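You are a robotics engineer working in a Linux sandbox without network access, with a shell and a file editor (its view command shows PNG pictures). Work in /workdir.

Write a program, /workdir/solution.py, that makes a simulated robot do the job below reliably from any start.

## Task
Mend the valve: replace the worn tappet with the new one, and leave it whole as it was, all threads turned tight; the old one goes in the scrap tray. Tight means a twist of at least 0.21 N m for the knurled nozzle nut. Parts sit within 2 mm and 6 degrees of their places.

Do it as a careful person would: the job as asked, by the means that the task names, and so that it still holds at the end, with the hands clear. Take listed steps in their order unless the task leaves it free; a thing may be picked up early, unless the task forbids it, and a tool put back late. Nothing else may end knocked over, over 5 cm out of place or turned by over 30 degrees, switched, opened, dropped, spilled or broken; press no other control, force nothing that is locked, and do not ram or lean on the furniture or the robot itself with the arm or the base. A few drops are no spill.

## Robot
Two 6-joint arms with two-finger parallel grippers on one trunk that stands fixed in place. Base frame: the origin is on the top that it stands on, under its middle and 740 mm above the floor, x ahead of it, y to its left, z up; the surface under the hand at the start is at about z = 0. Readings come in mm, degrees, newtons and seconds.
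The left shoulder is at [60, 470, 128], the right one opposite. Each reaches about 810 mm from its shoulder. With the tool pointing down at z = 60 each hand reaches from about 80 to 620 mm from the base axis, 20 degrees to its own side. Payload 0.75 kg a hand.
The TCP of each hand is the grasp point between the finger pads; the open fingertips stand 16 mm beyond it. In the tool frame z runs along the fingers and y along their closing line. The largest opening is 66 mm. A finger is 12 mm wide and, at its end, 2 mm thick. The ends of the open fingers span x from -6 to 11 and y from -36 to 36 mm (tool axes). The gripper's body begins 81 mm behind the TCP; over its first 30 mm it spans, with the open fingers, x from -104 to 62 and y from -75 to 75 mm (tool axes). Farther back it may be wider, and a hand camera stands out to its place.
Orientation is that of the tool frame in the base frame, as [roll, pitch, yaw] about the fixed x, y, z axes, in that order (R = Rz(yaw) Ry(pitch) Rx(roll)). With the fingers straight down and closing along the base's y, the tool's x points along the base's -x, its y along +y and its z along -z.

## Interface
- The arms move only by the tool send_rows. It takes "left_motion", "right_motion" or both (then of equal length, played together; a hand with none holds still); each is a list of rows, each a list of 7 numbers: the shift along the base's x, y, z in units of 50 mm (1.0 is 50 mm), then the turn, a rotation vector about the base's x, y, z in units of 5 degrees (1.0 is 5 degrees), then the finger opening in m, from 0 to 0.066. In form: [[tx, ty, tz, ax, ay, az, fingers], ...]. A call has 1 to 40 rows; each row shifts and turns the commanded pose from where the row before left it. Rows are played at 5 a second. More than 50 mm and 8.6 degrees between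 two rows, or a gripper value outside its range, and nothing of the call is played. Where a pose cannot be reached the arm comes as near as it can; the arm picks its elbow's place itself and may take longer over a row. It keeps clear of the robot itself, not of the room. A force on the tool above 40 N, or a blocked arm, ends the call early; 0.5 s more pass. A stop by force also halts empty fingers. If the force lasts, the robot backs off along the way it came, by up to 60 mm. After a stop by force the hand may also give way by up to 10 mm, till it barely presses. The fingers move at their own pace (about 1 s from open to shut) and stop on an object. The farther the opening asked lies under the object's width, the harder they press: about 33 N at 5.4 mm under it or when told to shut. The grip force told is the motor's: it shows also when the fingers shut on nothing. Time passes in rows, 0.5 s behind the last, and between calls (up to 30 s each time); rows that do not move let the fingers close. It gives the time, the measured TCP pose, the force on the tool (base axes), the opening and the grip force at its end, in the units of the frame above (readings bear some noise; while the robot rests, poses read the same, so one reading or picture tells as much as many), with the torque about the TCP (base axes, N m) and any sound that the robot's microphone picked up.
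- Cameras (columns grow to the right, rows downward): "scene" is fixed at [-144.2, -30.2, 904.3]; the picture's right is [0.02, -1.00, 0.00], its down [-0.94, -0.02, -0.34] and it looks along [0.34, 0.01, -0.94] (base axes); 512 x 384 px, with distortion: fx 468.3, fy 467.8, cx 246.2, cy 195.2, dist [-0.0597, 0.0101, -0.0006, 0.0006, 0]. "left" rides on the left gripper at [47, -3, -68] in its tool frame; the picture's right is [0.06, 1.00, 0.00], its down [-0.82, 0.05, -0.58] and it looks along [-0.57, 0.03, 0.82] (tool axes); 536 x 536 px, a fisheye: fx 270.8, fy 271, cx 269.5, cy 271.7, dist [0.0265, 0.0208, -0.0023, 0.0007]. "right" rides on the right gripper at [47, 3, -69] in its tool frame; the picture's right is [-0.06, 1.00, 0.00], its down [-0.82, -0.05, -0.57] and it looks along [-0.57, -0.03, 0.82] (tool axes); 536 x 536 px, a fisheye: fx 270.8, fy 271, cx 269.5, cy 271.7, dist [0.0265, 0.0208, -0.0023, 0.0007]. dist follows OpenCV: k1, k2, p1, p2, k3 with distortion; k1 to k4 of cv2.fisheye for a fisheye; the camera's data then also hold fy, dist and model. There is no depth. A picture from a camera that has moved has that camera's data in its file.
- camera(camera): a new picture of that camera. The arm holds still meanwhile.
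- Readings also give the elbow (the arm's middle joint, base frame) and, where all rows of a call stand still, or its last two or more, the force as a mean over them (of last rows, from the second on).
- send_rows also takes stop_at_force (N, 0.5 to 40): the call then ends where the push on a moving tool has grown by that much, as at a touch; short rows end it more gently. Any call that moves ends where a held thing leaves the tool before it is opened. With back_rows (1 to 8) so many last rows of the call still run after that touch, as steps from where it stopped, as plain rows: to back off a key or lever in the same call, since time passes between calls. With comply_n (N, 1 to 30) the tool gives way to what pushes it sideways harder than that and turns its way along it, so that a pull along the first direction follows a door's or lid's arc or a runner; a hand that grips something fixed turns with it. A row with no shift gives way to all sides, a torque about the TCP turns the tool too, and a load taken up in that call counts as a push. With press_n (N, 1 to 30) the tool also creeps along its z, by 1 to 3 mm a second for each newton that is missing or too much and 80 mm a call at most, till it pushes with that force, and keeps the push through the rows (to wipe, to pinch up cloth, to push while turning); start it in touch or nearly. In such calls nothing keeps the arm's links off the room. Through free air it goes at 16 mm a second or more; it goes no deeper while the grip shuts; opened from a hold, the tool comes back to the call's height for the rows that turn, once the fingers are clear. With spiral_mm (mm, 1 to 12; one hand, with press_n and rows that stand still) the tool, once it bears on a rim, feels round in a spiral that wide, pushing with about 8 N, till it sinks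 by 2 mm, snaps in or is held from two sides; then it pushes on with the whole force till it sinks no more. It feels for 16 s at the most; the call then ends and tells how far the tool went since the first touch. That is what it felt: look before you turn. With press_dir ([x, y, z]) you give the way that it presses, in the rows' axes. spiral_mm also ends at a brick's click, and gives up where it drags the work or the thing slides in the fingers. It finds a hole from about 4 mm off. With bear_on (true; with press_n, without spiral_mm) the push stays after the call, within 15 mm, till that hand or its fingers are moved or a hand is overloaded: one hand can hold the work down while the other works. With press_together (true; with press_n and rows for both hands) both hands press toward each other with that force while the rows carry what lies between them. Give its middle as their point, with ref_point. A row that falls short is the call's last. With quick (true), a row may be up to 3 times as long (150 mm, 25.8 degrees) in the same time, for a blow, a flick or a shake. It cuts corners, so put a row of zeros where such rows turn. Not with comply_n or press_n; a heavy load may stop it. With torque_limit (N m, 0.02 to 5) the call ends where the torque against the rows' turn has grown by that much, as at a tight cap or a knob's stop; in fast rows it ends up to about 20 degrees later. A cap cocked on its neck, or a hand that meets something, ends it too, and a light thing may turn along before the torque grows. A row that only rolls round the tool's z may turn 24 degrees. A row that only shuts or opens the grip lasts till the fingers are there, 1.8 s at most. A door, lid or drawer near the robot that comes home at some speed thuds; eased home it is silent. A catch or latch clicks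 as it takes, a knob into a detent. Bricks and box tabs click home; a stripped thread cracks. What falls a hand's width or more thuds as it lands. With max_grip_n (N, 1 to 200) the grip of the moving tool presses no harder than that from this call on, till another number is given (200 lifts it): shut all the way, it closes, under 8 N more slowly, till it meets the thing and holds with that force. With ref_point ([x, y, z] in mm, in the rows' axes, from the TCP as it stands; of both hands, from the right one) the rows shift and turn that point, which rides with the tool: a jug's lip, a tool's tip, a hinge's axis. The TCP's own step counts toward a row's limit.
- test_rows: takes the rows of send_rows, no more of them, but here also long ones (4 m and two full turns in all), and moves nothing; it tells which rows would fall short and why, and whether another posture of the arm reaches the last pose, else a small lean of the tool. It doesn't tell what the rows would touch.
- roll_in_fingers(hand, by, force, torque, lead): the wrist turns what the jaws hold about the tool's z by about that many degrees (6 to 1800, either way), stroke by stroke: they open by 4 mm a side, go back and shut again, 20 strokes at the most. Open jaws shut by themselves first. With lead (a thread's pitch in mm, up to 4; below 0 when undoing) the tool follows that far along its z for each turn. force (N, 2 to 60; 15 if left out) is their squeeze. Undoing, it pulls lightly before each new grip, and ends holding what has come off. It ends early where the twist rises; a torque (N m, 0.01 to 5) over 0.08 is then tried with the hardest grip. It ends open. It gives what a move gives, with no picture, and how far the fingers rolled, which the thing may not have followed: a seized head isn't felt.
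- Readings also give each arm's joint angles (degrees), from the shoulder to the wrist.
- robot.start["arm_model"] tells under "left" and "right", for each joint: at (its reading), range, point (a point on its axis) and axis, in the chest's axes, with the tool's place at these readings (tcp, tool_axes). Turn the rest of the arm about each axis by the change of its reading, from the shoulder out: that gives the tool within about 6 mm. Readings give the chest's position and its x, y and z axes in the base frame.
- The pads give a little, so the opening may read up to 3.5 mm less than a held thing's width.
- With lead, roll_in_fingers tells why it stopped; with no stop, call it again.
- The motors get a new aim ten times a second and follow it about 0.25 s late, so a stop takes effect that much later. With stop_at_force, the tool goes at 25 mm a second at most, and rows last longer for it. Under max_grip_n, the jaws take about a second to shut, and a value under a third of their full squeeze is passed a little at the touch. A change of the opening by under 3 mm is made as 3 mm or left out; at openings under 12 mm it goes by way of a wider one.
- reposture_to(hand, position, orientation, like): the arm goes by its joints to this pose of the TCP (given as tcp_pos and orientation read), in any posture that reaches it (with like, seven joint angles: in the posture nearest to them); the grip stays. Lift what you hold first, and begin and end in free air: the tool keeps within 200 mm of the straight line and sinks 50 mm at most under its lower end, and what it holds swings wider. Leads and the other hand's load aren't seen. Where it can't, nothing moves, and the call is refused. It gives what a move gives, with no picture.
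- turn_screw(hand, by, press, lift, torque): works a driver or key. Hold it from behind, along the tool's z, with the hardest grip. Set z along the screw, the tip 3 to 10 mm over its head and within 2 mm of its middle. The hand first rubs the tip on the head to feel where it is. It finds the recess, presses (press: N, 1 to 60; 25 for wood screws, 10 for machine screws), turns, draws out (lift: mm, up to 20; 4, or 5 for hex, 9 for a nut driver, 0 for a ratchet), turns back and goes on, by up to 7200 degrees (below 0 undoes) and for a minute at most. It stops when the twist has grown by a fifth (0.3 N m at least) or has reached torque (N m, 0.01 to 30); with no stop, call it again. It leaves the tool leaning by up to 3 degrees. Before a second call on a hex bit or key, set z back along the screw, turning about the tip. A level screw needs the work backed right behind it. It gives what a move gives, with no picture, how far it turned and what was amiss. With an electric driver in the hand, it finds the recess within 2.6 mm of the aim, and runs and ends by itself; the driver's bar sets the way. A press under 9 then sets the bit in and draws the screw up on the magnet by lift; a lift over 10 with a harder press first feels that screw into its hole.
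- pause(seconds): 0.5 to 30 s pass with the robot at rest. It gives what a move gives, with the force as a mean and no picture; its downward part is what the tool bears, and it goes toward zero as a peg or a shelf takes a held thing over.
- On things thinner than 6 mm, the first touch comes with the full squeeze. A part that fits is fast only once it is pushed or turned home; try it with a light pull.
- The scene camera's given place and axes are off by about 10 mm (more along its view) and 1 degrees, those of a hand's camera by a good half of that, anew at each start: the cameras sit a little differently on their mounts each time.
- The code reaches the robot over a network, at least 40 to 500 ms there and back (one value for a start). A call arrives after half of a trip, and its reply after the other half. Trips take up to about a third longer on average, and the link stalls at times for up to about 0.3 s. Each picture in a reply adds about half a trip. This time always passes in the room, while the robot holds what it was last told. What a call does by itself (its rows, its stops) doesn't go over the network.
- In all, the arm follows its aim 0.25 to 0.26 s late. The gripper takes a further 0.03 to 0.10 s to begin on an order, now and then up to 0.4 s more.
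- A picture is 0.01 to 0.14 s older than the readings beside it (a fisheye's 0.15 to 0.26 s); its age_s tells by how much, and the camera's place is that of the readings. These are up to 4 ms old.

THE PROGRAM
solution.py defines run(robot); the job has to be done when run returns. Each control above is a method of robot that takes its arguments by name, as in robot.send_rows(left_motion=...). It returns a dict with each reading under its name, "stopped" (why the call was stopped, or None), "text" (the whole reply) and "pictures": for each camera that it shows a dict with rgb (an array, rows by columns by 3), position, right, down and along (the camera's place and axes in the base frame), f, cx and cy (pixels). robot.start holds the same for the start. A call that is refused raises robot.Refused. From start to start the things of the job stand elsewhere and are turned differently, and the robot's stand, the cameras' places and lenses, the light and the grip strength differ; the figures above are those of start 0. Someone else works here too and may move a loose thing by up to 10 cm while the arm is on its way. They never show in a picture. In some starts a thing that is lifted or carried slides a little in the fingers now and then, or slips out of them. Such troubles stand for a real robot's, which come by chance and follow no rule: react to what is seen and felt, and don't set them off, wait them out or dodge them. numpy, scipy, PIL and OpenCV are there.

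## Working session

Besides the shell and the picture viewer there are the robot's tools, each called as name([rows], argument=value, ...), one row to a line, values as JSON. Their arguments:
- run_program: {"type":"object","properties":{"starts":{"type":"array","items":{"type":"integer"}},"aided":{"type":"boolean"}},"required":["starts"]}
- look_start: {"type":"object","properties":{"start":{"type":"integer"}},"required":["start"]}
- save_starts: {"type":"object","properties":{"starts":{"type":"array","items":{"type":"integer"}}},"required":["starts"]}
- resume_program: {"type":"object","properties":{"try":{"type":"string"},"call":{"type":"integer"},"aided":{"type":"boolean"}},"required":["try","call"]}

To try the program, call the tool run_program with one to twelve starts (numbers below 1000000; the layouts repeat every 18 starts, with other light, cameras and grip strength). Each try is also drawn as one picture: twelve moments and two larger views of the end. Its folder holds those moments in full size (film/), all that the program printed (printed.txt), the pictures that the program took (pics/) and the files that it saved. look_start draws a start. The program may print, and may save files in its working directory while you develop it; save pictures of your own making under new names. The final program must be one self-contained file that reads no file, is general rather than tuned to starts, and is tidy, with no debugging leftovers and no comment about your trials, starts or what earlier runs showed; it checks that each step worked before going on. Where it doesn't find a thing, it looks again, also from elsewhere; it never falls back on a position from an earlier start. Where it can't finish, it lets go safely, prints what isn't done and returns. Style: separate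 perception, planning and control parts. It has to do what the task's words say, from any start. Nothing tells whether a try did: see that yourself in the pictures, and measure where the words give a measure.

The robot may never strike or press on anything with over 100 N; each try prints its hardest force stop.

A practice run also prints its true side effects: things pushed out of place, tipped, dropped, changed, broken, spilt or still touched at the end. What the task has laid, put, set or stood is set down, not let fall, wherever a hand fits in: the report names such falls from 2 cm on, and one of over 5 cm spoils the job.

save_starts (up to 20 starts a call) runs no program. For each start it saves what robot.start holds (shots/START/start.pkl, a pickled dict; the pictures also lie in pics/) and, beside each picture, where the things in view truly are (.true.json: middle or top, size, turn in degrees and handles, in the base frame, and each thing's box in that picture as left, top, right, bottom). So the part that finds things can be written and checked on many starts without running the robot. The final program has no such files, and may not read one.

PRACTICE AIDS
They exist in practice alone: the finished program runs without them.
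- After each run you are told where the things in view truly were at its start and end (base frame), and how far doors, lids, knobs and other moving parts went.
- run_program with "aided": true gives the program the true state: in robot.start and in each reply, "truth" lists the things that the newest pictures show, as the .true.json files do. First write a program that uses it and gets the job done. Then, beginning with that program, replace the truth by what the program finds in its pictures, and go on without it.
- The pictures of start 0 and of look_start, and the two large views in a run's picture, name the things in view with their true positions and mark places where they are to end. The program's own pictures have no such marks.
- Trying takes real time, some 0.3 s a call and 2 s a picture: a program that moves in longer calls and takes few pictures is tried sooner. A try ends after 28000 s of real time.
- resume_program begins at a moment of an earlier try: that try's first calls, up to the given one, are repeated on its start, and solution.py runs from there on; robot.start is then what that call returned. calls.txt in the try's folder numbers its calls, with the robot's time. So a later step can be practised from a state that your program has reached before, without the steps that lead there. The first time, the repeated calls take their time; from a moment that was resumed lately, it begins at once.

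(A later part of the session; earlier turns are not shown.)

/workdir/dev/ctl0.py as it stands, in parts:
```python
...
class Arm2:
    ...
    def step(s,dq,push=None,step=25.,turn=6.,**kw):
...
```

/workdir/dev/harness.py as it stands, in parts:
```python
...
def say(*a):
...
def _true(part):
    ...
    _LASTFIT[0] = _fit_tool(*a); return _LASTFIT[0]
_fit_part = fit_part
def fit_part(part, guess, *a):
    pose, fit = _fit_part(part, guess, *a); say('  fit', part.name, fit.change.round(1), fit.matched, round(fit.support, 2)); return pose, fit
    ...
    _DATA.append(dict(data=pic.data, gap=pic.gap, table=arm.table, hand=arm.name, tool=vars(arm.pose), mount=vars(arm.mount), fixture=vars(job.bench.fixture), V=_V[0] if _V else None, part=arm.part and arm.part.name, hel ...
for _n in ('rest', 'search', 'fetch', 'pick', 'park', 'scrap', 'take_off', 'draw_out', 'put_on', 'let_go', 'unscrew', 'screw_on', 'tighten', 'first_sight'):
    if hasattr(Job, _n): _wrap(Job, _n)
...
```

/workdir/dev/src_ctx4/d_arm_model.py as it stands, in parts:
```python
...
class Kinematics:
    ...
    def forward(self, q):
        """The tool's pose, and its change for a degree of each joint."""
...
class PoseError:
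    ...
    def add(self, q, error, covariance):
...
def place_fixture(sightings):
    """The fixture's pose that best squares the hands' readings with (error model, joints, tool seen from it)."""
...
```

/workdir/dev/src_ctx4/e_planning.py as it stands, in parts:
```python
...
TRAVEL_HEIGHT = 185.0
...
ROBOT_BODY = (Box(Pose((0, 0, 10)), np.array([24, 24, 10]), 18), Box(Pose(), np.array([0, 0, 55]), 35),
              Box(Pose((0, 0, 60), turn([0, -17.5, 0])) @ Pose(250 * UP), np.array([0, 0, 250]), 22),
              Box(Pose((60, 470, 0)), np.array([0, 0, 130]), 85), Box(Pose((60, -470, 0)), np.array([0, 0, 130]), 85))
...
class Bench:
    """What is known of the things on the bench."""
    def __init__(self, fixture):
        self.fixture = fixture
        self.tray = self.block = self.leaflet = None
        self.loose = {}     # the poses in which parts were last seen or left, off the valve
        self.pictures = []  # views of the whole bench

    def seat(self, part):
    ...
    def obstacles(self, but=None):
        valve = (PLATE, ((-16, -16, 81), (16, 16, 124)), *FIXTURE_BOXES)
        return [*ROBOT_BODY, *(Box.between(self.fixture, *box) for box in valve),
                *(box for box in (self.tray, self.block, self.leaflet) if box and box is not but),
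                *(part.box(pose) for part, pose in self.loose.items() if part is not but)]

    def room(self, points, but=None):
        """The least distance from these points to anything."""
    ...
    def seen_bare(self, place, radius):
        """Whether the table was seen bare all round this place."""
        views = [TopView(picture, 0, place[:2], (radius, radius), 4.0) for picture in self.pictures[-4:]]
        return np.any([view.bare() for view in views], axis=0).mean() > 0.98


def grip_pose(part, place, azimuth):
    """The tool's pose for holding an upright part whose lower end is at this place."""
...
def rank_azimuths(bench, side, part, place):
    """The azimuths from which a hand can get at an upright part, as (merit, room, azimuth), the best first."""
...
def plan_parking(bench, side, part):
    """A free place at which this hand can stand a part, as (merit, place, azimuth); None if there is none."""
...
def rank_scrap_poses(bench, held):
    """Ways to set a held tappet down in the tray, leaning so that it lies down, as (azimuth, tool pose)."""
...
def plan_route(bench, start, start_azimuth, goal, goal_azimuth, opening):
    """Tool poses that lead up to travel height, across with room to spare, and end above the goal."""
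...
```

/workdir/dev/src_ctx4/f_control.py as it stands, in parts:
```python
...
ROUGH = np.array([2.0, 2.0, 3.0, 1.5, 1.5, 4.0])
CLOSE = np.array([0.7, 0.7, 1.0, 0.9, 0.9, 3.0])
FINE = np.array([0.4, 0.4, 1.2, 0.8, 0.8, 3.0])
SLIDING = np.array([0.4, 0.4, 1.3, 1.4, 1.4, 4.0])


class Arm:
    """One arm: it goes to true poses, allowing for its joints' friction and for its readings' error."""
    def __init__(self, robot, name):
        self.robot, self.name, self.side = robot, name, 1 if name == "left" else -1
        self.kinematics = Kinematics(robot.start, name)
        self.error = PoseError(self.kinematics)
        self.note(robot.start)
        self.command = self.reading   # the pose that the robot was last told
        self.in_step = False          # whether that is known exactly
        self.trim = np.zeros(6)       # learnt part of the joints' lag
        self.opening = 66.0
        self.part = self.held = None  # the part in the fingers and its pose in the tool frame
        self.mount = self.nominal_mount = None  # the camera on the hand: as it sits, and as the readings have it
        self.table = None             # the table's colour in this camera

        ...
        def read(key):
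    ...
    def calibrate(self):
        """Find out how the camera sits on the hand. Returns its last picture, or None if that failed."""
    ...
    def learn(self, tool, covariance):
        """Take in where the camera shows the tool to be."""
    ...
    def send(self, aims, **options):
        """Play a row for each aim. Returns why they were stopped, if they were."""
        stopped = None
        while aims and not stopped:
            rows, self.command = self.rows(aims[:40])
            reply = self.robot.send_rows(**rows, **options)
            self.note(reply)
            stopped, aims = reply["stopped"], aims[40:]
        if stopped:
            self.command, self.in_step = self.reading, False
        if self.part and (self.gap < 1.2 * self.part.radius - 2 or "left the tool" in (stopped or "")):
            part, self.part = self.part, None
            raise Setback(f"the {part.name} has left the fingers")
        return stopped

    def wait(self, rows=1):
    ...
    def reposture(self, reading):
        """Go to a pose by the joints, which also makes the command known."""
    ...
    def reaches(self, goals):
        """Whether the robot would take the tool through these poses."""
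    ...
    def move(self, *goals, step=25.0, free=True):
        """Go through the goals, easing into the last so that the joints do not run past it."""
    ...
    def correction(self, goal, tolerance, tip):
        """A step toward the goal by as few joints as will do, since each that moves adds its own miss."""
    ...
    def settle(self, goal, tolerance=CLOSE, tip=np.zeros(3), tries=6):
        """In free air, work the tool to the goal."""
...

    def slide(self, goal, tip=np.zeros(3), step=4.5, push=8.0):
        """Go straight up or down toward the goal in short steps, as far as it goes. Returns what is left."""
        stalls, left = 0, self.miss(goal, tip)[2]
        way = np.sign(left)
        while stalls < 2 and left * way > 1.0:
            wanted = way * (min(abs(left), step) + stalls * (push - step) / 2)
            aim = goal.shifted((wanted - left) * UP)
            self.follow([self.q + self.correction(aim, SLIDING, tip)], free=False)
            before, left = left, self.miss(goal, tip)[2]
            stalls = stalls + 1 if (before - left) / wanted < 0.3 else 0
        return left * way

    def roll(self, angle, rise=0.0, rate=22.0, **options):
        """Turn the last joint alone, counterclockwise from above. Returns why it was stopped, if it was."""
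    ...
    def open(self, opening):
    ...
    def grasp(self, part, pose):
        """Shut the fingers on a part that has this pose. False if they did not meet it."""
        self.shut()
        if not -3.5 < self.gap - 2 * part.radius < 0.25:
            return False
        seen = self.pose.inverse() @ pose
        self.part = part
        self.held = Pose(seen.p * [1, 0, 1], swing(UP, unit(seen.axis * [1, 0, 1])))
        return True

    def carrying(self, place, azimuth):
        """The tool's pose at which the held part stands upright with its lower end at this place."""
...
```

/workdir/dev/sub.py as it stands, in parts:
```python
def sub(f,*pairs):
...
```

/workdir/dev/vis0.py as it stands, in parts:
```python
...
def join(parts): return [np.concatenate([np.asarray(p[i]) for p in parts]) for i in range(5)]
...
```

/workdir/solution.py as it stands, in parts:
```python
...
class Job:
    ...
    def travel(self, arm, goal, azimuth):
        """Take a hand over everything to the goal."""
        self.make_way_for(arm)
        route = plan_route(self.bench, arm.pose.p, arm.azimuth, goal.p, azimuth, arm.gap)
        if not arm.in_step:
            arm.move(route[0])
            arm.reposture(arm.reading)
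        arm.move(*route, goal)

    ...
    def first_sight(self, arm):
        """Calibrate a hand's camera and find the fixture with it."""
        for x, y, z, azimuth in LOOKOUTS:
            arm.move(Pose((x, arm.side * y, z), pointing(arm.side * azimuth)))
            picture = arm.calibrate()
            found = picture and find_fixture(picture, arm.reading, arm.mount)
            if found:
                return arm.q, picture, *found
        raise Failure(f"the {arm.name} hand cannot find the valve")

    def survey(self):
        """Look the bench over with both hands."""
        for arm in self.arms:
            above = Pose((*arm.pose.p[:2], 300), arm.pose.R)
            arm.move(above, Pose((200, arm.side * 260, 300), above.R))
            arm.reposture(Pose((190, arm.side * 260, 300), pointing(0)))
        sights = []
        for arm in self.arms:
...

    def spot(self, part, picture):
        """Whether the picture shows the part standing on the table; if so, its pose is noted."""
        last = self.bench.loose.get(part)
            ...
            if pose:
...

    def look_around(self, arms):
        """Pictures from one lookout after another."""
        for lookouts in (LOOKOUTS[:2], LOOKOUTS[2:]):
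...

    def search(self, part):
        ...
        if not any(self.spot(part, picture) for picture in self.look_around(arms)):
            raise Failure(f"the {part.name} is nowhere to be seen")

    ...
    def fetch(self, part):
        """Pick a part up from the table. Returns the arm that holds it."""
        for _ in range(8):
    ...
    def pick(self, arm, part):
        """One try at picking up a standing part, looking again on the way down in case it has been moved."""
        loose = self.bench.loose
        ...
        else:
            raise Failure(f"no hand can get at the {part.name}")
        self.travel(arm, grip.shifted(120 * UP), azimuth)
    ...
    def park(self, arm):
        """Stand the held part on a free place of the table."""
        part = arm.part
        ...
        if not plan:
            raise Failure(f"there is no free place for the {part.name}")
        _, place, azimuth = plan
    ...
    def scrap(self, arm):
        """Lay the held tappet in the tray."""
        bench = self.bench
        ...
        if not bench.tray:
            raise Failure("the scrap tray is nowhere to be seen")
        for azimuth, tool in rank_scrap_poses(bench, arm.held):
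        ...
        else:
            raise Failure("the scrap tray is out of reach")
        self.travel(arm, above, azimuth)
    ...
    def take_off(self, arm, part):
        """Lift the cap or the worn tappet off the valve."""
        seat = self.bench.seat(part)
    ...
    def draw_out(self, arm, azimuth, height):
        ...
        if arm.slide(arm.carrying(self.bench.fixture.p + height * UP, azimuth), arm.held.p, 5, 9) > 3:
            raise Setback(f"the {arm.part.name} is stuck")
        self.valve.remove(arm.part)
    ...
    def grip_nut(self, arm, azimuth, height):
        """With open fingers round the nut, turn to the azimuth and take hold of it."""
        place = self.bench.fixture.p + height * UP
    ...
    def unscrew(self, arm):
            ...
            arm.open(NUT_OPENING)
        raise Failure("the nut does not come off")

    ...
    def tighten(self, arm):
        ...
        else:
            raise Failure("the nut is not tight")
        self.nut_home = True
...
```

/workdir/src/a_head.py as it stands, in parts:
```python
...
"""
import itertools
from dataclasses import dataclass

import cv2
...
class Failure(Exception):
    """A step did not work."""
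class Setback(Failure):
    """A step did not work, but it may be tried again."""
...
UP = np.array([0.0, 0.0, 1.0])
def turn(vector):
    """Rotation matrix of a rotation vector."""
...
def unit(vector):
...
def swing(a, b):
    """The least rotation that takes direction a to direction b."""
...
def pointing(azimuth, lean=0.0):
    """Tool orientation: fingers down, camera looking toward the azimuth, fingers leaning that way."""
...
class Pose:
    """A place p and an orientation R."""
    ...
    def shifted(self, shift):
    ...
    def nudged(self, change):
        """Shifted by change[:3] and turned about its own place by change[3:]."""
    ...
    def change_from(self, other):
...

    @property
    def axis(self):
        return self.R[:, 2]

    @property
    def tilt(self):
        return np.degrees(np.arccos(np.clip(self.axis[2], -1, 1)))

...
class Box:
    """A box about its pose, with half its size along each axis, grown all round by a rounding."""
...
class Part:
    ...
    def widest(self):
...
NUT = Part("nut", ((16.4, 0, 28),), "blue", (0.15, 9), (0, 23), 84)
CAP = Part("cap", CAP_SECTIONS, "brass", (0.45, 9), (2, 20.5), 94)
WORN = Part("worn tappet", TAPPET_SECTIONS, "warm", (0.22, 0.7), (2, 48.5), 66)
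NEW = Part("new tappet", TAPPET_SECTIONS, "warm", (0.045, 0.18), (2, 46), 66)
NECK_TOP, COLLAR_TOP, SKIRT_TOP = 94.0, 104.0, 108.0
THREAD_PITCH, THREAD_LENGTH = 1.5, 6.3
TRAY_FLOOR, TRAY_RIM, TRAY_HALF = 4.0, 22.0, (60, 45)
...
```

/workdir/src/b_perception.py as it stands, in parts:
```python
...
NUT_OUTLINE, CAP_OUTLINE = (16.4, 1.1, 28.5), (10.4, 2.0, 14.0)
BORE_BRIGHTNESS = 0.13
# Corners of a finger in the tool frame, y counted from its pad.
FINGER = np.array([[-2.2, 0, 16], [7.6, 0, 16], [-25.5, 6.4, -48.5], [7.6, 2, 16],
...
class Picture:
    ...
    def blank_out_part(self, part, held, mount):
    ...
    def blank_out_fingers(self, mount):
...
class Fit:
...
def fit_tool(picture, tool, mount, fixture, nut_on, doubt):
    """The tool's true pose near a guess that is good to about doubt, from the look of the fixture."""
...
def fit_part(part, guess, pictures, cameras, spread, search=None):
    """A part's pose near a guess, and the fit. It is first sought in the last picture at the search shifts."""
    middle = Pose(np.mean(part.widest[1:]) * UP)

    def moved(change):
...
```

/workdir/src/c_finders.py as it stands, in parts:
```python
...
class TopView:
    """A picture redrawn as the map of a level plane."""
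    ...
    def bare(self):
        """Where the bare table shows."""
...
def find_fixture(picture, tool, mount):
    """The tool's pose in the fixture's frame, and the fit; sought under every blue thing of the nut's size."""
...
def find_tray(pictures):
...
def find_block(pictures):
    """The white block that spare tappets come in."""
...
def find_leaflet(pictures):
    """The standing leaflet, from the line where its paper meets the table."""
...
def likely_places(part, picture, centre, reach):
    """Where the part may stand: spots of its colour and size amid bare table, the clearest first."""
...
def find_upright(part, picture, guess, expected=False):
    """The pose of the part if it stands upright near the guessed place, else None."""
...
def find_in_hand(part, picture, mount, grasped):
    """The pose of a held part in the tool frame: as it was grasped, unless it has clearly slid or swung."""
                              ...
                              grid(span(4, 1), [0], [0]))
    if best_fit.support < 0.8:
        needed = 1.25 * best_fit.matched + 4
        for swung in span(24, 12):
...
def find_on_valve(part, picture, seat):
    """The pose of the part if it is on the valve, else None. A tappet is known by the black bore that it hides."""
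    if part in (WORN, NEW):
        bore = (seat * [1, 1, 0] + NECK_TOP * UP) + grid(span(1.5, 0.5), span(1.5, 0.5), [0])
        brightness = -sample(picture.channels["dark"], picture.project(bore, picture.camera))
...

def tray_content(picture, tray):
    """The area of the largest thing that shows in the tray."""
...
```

```bash
cd /workdir && cat > /tmp/e.py <<'E'
exec(open('dev/sub.py').read())
sub('b_perception.py',('BORE_BRIGHTNESS = 0.13\n','BORE_BRIGHTNESS = 0.22  # of the table\'s; the valve\'s empty bore is darker\n'))
sub('c_finders.py',
('    if best_fit.support < 0.8:\n','    if best_fit.support < 0.8 and part is not NEW:\n'),
('''    """The pose of the part if it is on the valve, else None. A tappet is known by the black bore that it hides."""
    if part in (WORN, NEW):
''','''    """The pose of the part if it is on the valve, else None. The new tappet is known by the bore that it hides."""
    if part is NEW:
'''),
('''def tray_content(''','''def shows_bare(picture, place, radius):
    """Whether the picture shows nothing but table, where it shows anything, within a square about this place."""
    view = TopView(picture, place[2], place[:2], (radius, radius), 2.0)
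    return view.bare().sum() > 0.95 * view.shown.sum() + 1


def tray_content('''))
sub('e_planning.py',
('''        self.pictures = []  # views of the whole bench
''','''        self.taken = []     # places that turned out not to be free
        self.pictures = []  # views of the whole bench
'''),
('''        return [*ROBOT_BODY, *(Box''','''        return [*ROBOT_BODY, *self.taken, *(Box'''),
('for picture in self.pictures[-4:]]','for picture in self.pictures]'))
sub('f_control.py',
('''SLIDING = np.array([0.4, 0.4, 1.3, 1.4, 1.4, 4.0])
''','''SLIDING = np.array([0.4, 0.4, 1.3, 1.0, 1.0, 4.0])
GUIDED = np.array([0.9, 0.9, 1.3, 0.55, 0.55, 4.0])  # for a part that the valve keeps on its axis
'''),
('''        self.part = self.held = None  # the part in the fingers and its pose in the tool frame
''','''        self.part = None              # the part in the fingers
        self.grasped = self.held = None         # its pose in the tool frame: as it was taken, and as last seen
'''),
('''(self.gap < 1.2 * self.part.radius - 2 or "left''','''(self.gap < 0.8 or "left'''),
('''step=4.5, push=8.0):''','''step=4.5, push=8.0, tolerance=SLIDING):'''),
('''self.correction(aim, SLIDING, tip)''','''self.correction(aim, tolerance, tip)'''),
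('''        self.held = Pose(seen.p * [1, 0, 1], swing(UP, unit(seen.axis * [1, 0, 1])))
        return True
''','''        self.grasped = self.held = Pose(seen.p * [1, 0, 1], swing(UP, unit(seen.axis * [1, 0, 1])))
        return True

    @property
    def grip_has_shifted(self):
        change = self.held.change_from(self.grasped)
        return abs(change[2]) > 3 or np.linalg.norm(change[3:]) > 6
'''))
E
python3 /tmp/e.py; cat > src/g_job.py <<'E'


# ========================================================================= The job

# Places from which a hand looks over its side of the bench: (x, y, z, azimuth) for the left one.
LOOKOUTS = ((150, 130, 290, 0), (200, 70, 270, -50), (120, 260, 270, 0), (210, 220, 260, -100), (110, 120, 270, 50))
REST = (200, 300, 260)
ATTEMPTS = 7
STROKE, NUT_OPENING = 165.0, 43.0
STROKE_LEAD = THREAD_PITCH * STROKE / 360
# Twists in N m: where running the nut down ends, what is aimed at, and the least that counts as tight.
# The last two lie above the 0.21 asked for by more than the friction in the wrist's reading.
RUNNING_TWIST, AIMED_TWIST, LEAST_TWIST = 0.25, 0.40, 0.31
SEAT_TOLERANCE = 2.5
# Sideways offsets, along and across the camera's view, that are tried in turn when a part does not go on.
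OFFSETS = np.array([[0, 0, 0], [0, 0, 0], [1.4, 0, 0], [-1.4, 0, 0], [0, 1.2, 0], [0, -1.2, 0]])
# Heights of a part's lower end: clear of the valve, where it enters, and where it comes to rest.
WAY_ON = {NEW: (NECK_TOP, NECK_TOP, NEW.seat), CAP: (114, COLLAR_TOP, CAP.seat),
          NUT: (124, SKIRT_TOP, NUT.seat + THREAD_LENGTH), WORN: (NECK_TOP, NECK_TOP, WORN.seat)}


class Job:
    def __init__(self, robot):
        self.arms = self.left, self.right = Arm(robot, "left"), Arm(robot, "right")
        self.bench = None
        self.working = None            # the arm that is not at rest
        self.valve = {WORN, CAP, NUT}  # what is in and on the valve
        self.nut_home = True
        self.scrapped = False
        self.attempt = 0

    # -------------------------------------------------------------- getting about

    def make_way_for(self, arm):
        if self.working not in (None, arm):
            self.rest(self.working)
        self.working = arm

    def travel(self, arm, goal, azimuth):
        """Take a hand over everything to the goal."""
        self.make_way_for(arm)
        route = plan_route(self.bench, arm.pose.p, arm.azimuth, goal.p, azimuth, arm.gap)
        if not arm.in_step:
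            arm.move(route[0])
            arm.reposture(arm.reading)
        arm.move(*route, goal)

    def hover(self, arm, place, height, azimuth):
        """Look down on a place from this height."""
        self.travel(arm, Pose((*place[:2], height), pointing(azimuth)), azimuth)
        return self.look(arm)

    def rest(self, arm):
        self.travel(arm, Pose(np.multiply(REST, [1, arm.side, 1]), pointing(0)), 0)
        self.working = None

    # -------------------------------------------------------------- looking

    def look(self, arm):
        """Take a picture, and learn from it where the hand truly is, how it holds its part and what has been moved."""
        picture = arm.picture()
        picture.blank_out_fingers(arm.mount)
        if arm.part:
            arm.held = find_in_hand(arm.part, picture, arm.mount, arm.grasped) or arm.held
            picture.blank_out_part(arm.part, arm.held, arm.mount)
        fit = fit_tool(picture, arm.pose, arm.mount, self.bench.fixture, self.nut_home, 6)
        if fit.sound:
            arm.learn(arm.pose.nudged(fit.change), fit.covariance)
        picture.camera = arm.pose @ arm.mount
        for part, pose in list(self.bench.loose.items()):
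            if shows_bare(picture, pose @ part.middle, part.radius / 2):
                self.spot(part, picture)
        return picture

    def first_sight(self, arm):
        """Calibrate a hand's camera and find the fixture with it."""
        for x, y, z, azimuth in LOOKOUTS:
            arm.move(Pose((x, arm.side * y, z), pointing(arm.side * azimuth)))
            picture = arm.calibrate()
            found = picture and find_fixture(picture, arm.reading, arm.mount)
            if found:
                return arm.q, picture, *found
        raise Failure(f"the {arm.name} hand cannot find the valve")

    def survey(self):
        """Look the bench over with both hands."""
        for arm in self.arms:
            above = Pose((*arm.pose.p[:2], 300), arm.pose.R)
            arm.move(above, Pose((200, arm.side * 260, 300), above.R))
            arm.reposture(Pose((190, arm.side * 260, 300), pointing(0)))
        sights = []
        for arm in self.arms:
            sights.append(self.first_sight(arm))
            arm.move(Pose(np.multiply(REST, [1, arm.side, 1]), pointing(0)))
        fixture = place_fixture([(arm.error, q, seen) for arm, (q, _, seen, _) in zip(self.arms, sights)])
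        bench = self.bench = Bench(fixture)
        for arm, (q, picture, seen, fit) in zip(self.arms, sights):
            arm.error.add(q, (fixture @ seen).change_from(arm.kinematics.forward(q)[0]), 2 * fit.covariance)
            picture.camera = fixture @ seen @ arm.mount
            bench.pictures.append(picture)
        bench.tray, bench.block = find_tray(bench.pictures), find_block(bench.pictures)
        bench.leaflet = find_leaflet(bench.pictures)
        if not any(self.spot(NEW, picture) for picture in bench.pictures):
            self.search(NEW)

    def spot(self, part, picture):
        """Whether the picture shows the part standing on the table; if so, its pose is noted."""
        def candidates():
            if part in self.bench.loose:
                yield find_upright(part, picture, self.bench.loose[part].p, True)
            places = [place for place in likely_places(part, picture, (150, 0), (200, 380))[:12]
                      if self.bench.room(np.array([place + 5 * UP, place + part.widest[2] * UP]), part) > 3]
            yield from (find_upright(part, picture, place) for place in places[:5])

        pose = next(filter(None, candidates()), None)
        if pose:
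            self.bench.loose[part] = Pose(pose.p * [1, 1, 0])
        return bool(pose)

    def look_around(self, arms):
        """Pictures from one lookout after another."""
        for lookouts in (LOOKOUTS[:2], LOOKOUTS[2:]):
            for arm in arms:
                for x, y, z, azimuth in lookouts:
                    yield self.hover(arm, (x, arm.side * y), z, arm.side * azimuth)

    def search(self, part):
        self.bench.loose.pop(part, None)
        arms = self.arms[::-1] if self.working is self.right else self.arms
        if not any(self.spot(part, picture) for picture in self.look_around(arms)):
            raise Failure(f"the {part.name} is nowhere to be seen")

    def look_at_tray(self, arm):
        """Find the tray where it is now. Returns the picture that shows it."""
        def pictures():
            if self.bench.tray:
                yield self.hover(arm, self.bench.tray.pose.p + [40, 0, 0], 220, 0)
            yield from self.look_around([arm])

        for picture in pictures():
            tray = find_tray([picture])
            if tray:
                self.bench.tray = tray
                return picture
        raise Failure("the scrap tray is nowhere to be seen")

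    def locate(self, part):
        """With empty fingers, find out where a part has got to."""
        arm, seat = self.working or self.left, self.bench.seat(part)
        self.travel(arm, Pose((*seat[:2], 165), pointing(0)), 0)
        arm.open(66)
        picture = self.look(arm)
        if find_on_valve(part, picture, seat):
            return self.valve.add(part)
        self.valve.discard(part)
        if part is WORN:
            self.scrapped = tray_content(self.look_at_tray(self.right), self.bench.tray) > 120
        if not (part is WORN and self.scrapped) and not self.spot(part, picture):
            self.search(part)

    # -------------------------------------------------------------- picking up and putting down

    def fetch(self, part):
        """Pick a part up from the table. Returns the arm that holds it."""
        shunned = []
        for _ in range(8):
            arm, azimuth = self.choose_grip(part, shunned)
            planned = self.bench.loose[part].p
            if self.pick(arm, part, azimuth):
                return arm
            shunned = shunned + [azimuth] if np.linalg.norm(self.bench.loose[part].p - planned) < 12 else []
        raise Setback(f"the {part.name} could not be picked up")

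    def choose_grip(self, part, shunned):
        """The hand and the azimuth for picking a part up."""
        place = self.bench.loose[part].p
        for arm in self.arms if place[1] > self.bench.fixture.p[1] - 60 else self.arms[::-1]:
            self.make_way_for(arm)
            options = [azimuth for _, room, azimuth in rank_azimuths(self.bench, arm.side, part, place) if room > 2]
            for azimuth in sorted(options, key=lambda azimuth: any(abs(azimuth - other) < 25 for other in shunned)):
                grip = grip_pose(part, place, azimuth)
                if arm.reaches([*plan_route(self.bench, arm.pose.p, arm.azimuth, grip.p, azimuth, arm.gap), grip]):
                    return arm, azimuth
        raise Failure(f"no hand can get at the {part.name}")

    def pick(self, arm, part, azimuth):
        """One try at picking up a standing part, looking again on the way down in case it has been moved."""
        loose = self.bench.loose
        planned = loose[part].p
        arm.open(part.opening)
        self.travel(arm, grip_pose(part, planned, azimuth).shifted(120 * UP), azimuth)
        for rise in (35, 0):
            if not self.spot(part, self.look(arm)):
                self.search(part)
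                return False
            if np.linalg.norm(loose[part].p - planned) > 12:
                return False
            goal = grip_pose(part, loose[part].p, azimuth).shifted(rise * UP)
            arm.move(goal, step=15)
            arm.settle(goal, ROUGH if rise else CLOSE)
        if not arm.grasp(part, loose[part]):
            arm.open(part.opening)
            return False
        del loose[part]
        arm.move(arm.pose.shifted(25 * UP), step=12)
        self.look(arm)
        return True

    def park(self, arm):
        """Stand the held part on a free place of the table."""
        part, bench = arm.part, self.bench
        for _ in range(6):
            plan = plan_parking(bench, arm.side, part)
            if not plan:
                break
            _, place, azimuth = plan
            if shows_bare(self.hover(arm, place, TRAVEL_HEIGHT, azimuth), place, part.radius + 8):
                return self.stand(arm, place, azimuth)
            bench.taken.append(Box(Pose(place), np.array([10, 10, 30])))
        raise Failure(f"there is no free place for the {part.name}")

    def stand(self, arm, place, azimuth):
        part = arm.part
        arm.move(arm.carrying(place + 45 * UP, azimuth))
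        self.look(arm)
        arm.move(arm.carrying(place + 9 * UP, azimuth), step=12)
        arm.settle(arm.carrying(place + 7 * UP, azimuth), ROUGH, arm.held.p)
        arm.slide(arm.carrying(place - 5 * UP, azimuth), arm.held.p, 4, 4, GUIDED)
        self.bench.loose[part] = Pose(arm.pose @ arm.held.p * [1, 1, 0])
        if not self.spot(part, self.let_go(arm, 45)):
            self.search(part)

    def let_go(self, arm, rise=35):
        arm.open(arm.part.opening)
        arm.move(arm.pose.shifted(rise * UP), step=12)
        return self.look(arm)

    def scrap(self, arm):
        """Lay the held tappet in the tray."""
        self.look_at_tray(arm)
        tray = self.bench.tray
        for azimuth, tool in rank_scrap_poses(self.bench, arm.held):
            above = Pose(tool.p + 120 * UP, pointing(azimuth))
            if arm.reaches([above, tool.shifted(60 * UP), tool]):
                break
        else:
            raise Failure("the scrap tray is out of reach")
        self.travel(arm, above, azimuth)
        arm.move(tool.shifted(60 * UP), step=18)
        floor = TopView(self.look(arm), TRAY_FLOOR, tray.pose.p[:2], (25, 25))
        if np.mean(floor["red"][floor.shown] > 0.25) < 0.8:
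            raise Setback("the tray has been moved")
        arm.move(tool.shifted(10 * UP), step=18)
        arm.slide(tool.shifted(-6 * UP), arm.held.p, 4, 4)
        arm.open(40)
        arm.move(tool.shifted(60 * UP), above)
        self.scrapped = tray_content(self.look_at_tray(arm), self.bench.tray) > 120
        if not self.scrapped:
            raise Setback("the worn tappet does not show in the tray")

    # -------------------------------------------------------------- work on the valve

    def inspect(self, part, picture):
        """The pose of a part that should be on the valve."""
        pose = find_on_valve(part, picture, self.bench.seat(part))
        if not pose:
            raise Setback(f"the {part.name} does not show on the valve")
        return pose

    def take_off(self, arm, part):
        """Lift the cap or the worn tappet off the valve."""
        self.hover(arm, self.bench.fixture.p, part.seat + part.grip[1] + 60, 0)
        arm.open(part.opening)
        arm.move(grip_pose(part, self.bench.seat(part), 0).shifted(30 * UP), step=15)
        picture = self.look(arm)
        place = self.inspect(part, picture).p
        if place[2] < part.seat + SEAT_TOLERANCE:
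            place[2] = part.seat
        pose = find_upright(part, picture, place) or Pose(place)
        for higher in (0, 2.5, -2.5):
            grip = grip_pose(part, pose.p + higher * UP, 0)
            arm.move(grip, step=10)
            arm.settle(grip)
            if arm.grasp(part, pose):
                return self.draw_out(arm, 0)
            arm.open(part.opening)
        raise Setback(f"the {part.name} could not be grasped")

    def draw_out(self, arm, azimuth):
        """Lift the held part along the valve's axis till it is clear."""
        goal = arm.carrying(self.bench.fixture.p + (WAY_ON[arm.part][0] + 5) * UP, azimuth)
        if arm.slide(goal, arm.held.p, 5, 9, GUIDED) > 3:
            raise Setback(f"the {arm.part.name} is stuck")
        self.valve.remove(arm.part)
        self.look(arm)

    def put_on(self, arm, azimuth):
        """Lower the held part along the valve's axis till it comes to rest."""
        def goal(height, offset=0):
            return arm.carrying(self.bench.fixture.p + offset + height * UP, azimuth)

        part = arm.part
        clear, entry, rest = WAY_ON[part]
        self.travel(arm, goal(clear + 18), azimuth)
        self.look(arm)
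        arm.settle(goal(clear + 5), CLOSE, arm.held.p)
        arm.slide(goal(entry + 4), arm.held.p, 4.5, 4.5, GUIDED)
        for offset in OFFSETS @ turn(azimuth * UP).T:
            self.look(arm)
            if arm.grip_has_shifted:
                raise Setback(f"the {part.name} has shifted in the fingers")
            arm.settle(goal(entry + 4, offset), FINE, arm.held.p)
            if (arm.slide(goal(entry - 5, offset), arm.held.p, 3.2, 4) < 2
                    and arm.slide(goal(rest - 2.5), arm.held.p, 4.5, 7, GUIDED) < 7):
                return self.valve.add(part)
            arm.slide(goal(entry + 4, offset), arm.held.p, tolerance=GUIDED)
        raise Setback(f"the {part.name} does not go on")

    def reach_round_nut(self, arm, azimuth):
        """Bring the open fingers down round the nut. Returns its height."""
        self.hover(arm, self.bench.fixture.p, 150, 0)
        arm.open(NUT_OPENING)
        arm.move(Pose(self.bench.fixture.p + 145 * UP, pointing(azimuth)))
        height = self.inspect(NUT, self.look(arm)).p[2]
        arm.move(grip_pose(NUT, self.bench.fixture.p + (height + 5) * UP, azimuth), step=10)
        return height

    def grip_nut(self, arm, azimuth, height):
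        """With open fingers round the nut, turn to the azimuth and take hold of it."""
        place = self.bench.fixture.p + np.clip(height, NUT.seat, NUT.seat + THREAD_LENGTH) * UP
        arm.roll(azimuth - arm.azimuth)
        arm.settle(grip_pose(NUT, place, azimuth), tries=4)
        if not arm.grasp(NUT, Pose(place)):
            raise Setback("the nut could not be grasped")

    def unscrew(self, arm):
        """Turn the nut up its thread, trying with a light pull whether it is free, and lift it off."""
        low, high = arm.roll_range
        self.hover(arm, self.bench.fixture.p, 150, high)
        height = self.reach_round_nut(arm, low)
        self.nut_home = False
        for _ in range(20):
            self.grip_nut(arm, low, height)
            arm.roll(STROKE, STROKE_LEAD, 12)
            height += STROKE_LEAD
            if height > NUT.seat + THREAD_LENGTH:
                start = arm.pose
                if arm.slide(start.shifted(10 * UP), push=7, tolerance=GUIDED) < 4:
                    return self.draw_out(arm, high)
                arm.slide(start, push=5, tolerance=GUIDED)
            arm.open(NUT_OPENING)
        raise Setback("the nut does not come off")

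    def run_down(self, arm, height):
        """Turn the held nut down its thread, stroke by stroke, till the twist rises."""
        for stroke in range(16):
            press = 3 if 0 < stroke < 3 else 0
            stopped = arm.roll(-STROKE, -STROKE_LEAD - press, 8, torque_limit=RUNNING_TWIST)
            arm.open(NUT_OPENING)
            height -= STROKE_LEAD
            if stopped:
                return
            self.grip_nut(arm, arm.roll_range[1], height)
        arm.open(NUT_OPENING)

    def tighten(self, arm):
        """Turn the nut on in small steps till the twist is high enough."""
        self.grip_nut(arm, 30, NUT.seat)
        twist = 0
        for _ in range(25):
            arm.roll(-2.5)
            arm.wait(2)
            twist = max(twist, arm.twist)
            if twist > AIMED_TWIST:
                break
        if twist < LEAST_TWIST:
            raise Setback("the nut is not tight")
        self.inspect(NUT, self.let_go(arm))
        self.nut_home = True

    # -------------------------------------------------------------- the steps, each from whatever state it finds

    def remove_nut(self):
        if NUT in self.valve:
            self.unscrew(self.left)
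            self.park(self.left)

    def remove_cap(self):
        if CAP in self.valve:
            arm = max(self.arms, key=lambda arm: (plan_parking(self.bench, arm.side, CAP) or [-np.inf])[0])
            self.take_off(arm, CAP)
            self.park(arm)

    def scrap_worn_tappet(self):
        if WORN in self.valve:
            self.take_off(self.right, WORN)
        elif not self.scrapped:
            self.fetch(WORN)
        if not self.scrapped:
            self.scrap(self.working)

    def insert_new_tappet(self):
        if NEW not in self.valve:
            arm = self.fetch(NEW)
            self.put_on(arm, (-60, -30, -85)[self.attempt % 3] * arm.side)
            self.inspect(NEW, self.let_go(arm))

    def refit_cap(self):
        if CAP in self.valve:
            picture = self.hover(self.working, self.bench.fixture.p, 150, 0)
        else:
            arm = self.fetch(CAP)
            self.put_on(arm, (0, -45, 30)[self.attempt % 3] * arm.side)
            picture = self.let_go(arm)
        if self.inspect(CAP, picture).p[2] > CAP.seat + SEAT_TOLERANCE:
            self.take_off(self.working, CAP)
            raise Setback("the cap did not go down to its seat")

    def refit_nut(self):
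        if NUT in self.valve:
            arm = self.working
            height = self.reach_round_nut(arm, arm.roll_range[1])
            self.grip_nut(arm, arm.roll_range[1], height)
        else:
            arm, height = self.fetch(NUT), NUT.seat + THREAD_LENGTH
            self.put_on(arm, arm.roll_range[1])
        self.run_down(arm, height)
        if self.reach_round_nut(arm, 30) > NUT.seat + SEAT_TOLERANCE:
            self.unscrew(arm)
            raise Setback("the nut did not run down to its seat")
        self.tighten(arm)

    def recover(self, part):
        """Put down what the hand holds, or else find out where the part is."""
        arm = self.working
        if arm and arm.part and arm.part not in self.valve:
            return self.park(arm)
        if arm and arm.part:
            arm.open(arm.part.opening)
        self.locate(part)

    def persist(self, step, part):
        for self.attempt in range(ATTEMPTS):
            try:
                if self.attempt:
                    self.recover(part)
                return step()
            except Setback as setback:
                print(f"Setback: {setback}.")
        raise Failure(f"the {part.name} gave too much trouble")

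    def run(self):
        steps = [(self.remove_nut, NUT), (self.remove_cap, CAP), (self.scrap_worn_tappet, WORN),
                 (self.insert_new_tappet, NEW), (self.refit_cap, CAP), (self.refit_nut, NUT)]
        try:
            self.survey()
            while steps:
                self.persist(*steps[0])
                del steps[0]
            print("The valve is mended.")
        except (Failure, self.left.robot.Refused) as failure:
            print(f"Stopped: {failure}. Not done:", ", ".join(step.__name__.replace("_", " ") for step, _ in steps))
        self.stand_down()

    def stand_down(self):
        """Leave nothing in the fingers and the hands clear."""
        arm = self.working
        if arm and arm.part:
            with suppress(Failure, arm.robot.Refused):
                self.recover(arm.part)
        for _ in range(2):
            if self.working:
                with suppress(Failure, arm.robot.Refused):
                    self.rest(self.working)


def run(robot):
    Job(robot).run()
E
cat > /tmp/e.py <<'E'
exec(open('dev/sub.py').read())
sub('a_head.py',('import itertools\n','import itertools\nfrom contextlib import suppress\n'),
('''    @property
    def opening(self):''','''    @property
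    def middle(self):
        """The middle of its widest section."""
        return np.mean(self.widest[1:]) * UP

    @property
    def opening(self):'''))
sub('b_perception.py',('middle = Pose(np.mean(part.widest[1:]) * UP)','middle = Pose(part.middle)'))
sub('f_control.py',('''        self.opening = 66.0
''','''        self.roll_range = sorted((-85 * self.side, 80 * self.side))  # the azimuths between which it turns the nut
        self.opening = 66.0
'''))
sub('dev/harness.py',("'screw_on', 'tighten', 'first_sight')","'run_down', 'tighten', 'first_sight', 'stand', 'locate', 'recover', 'look_at_tray', 'reach_round_nut', 'stand_down', 'choose_grip')"),
("_fit_part = fit_part\n","""_tc = tray_content
def tray_content(*a):
    out = _tc(*a); say('tray_content', out); return out
_fov = find_on_valve
def find_on_valve(part, *a):
    out = _fov(part, *a); say('on_valve', part.name, out and out.p[2].round(1), 'true', _true(part)[0][2] - part.length / 2); return out
_fit_part = fit_part
"""))
E
python3 /tmp/e.py; sh dev/mk.sh dev/harness.py
```

```text
1767 solution.py
```

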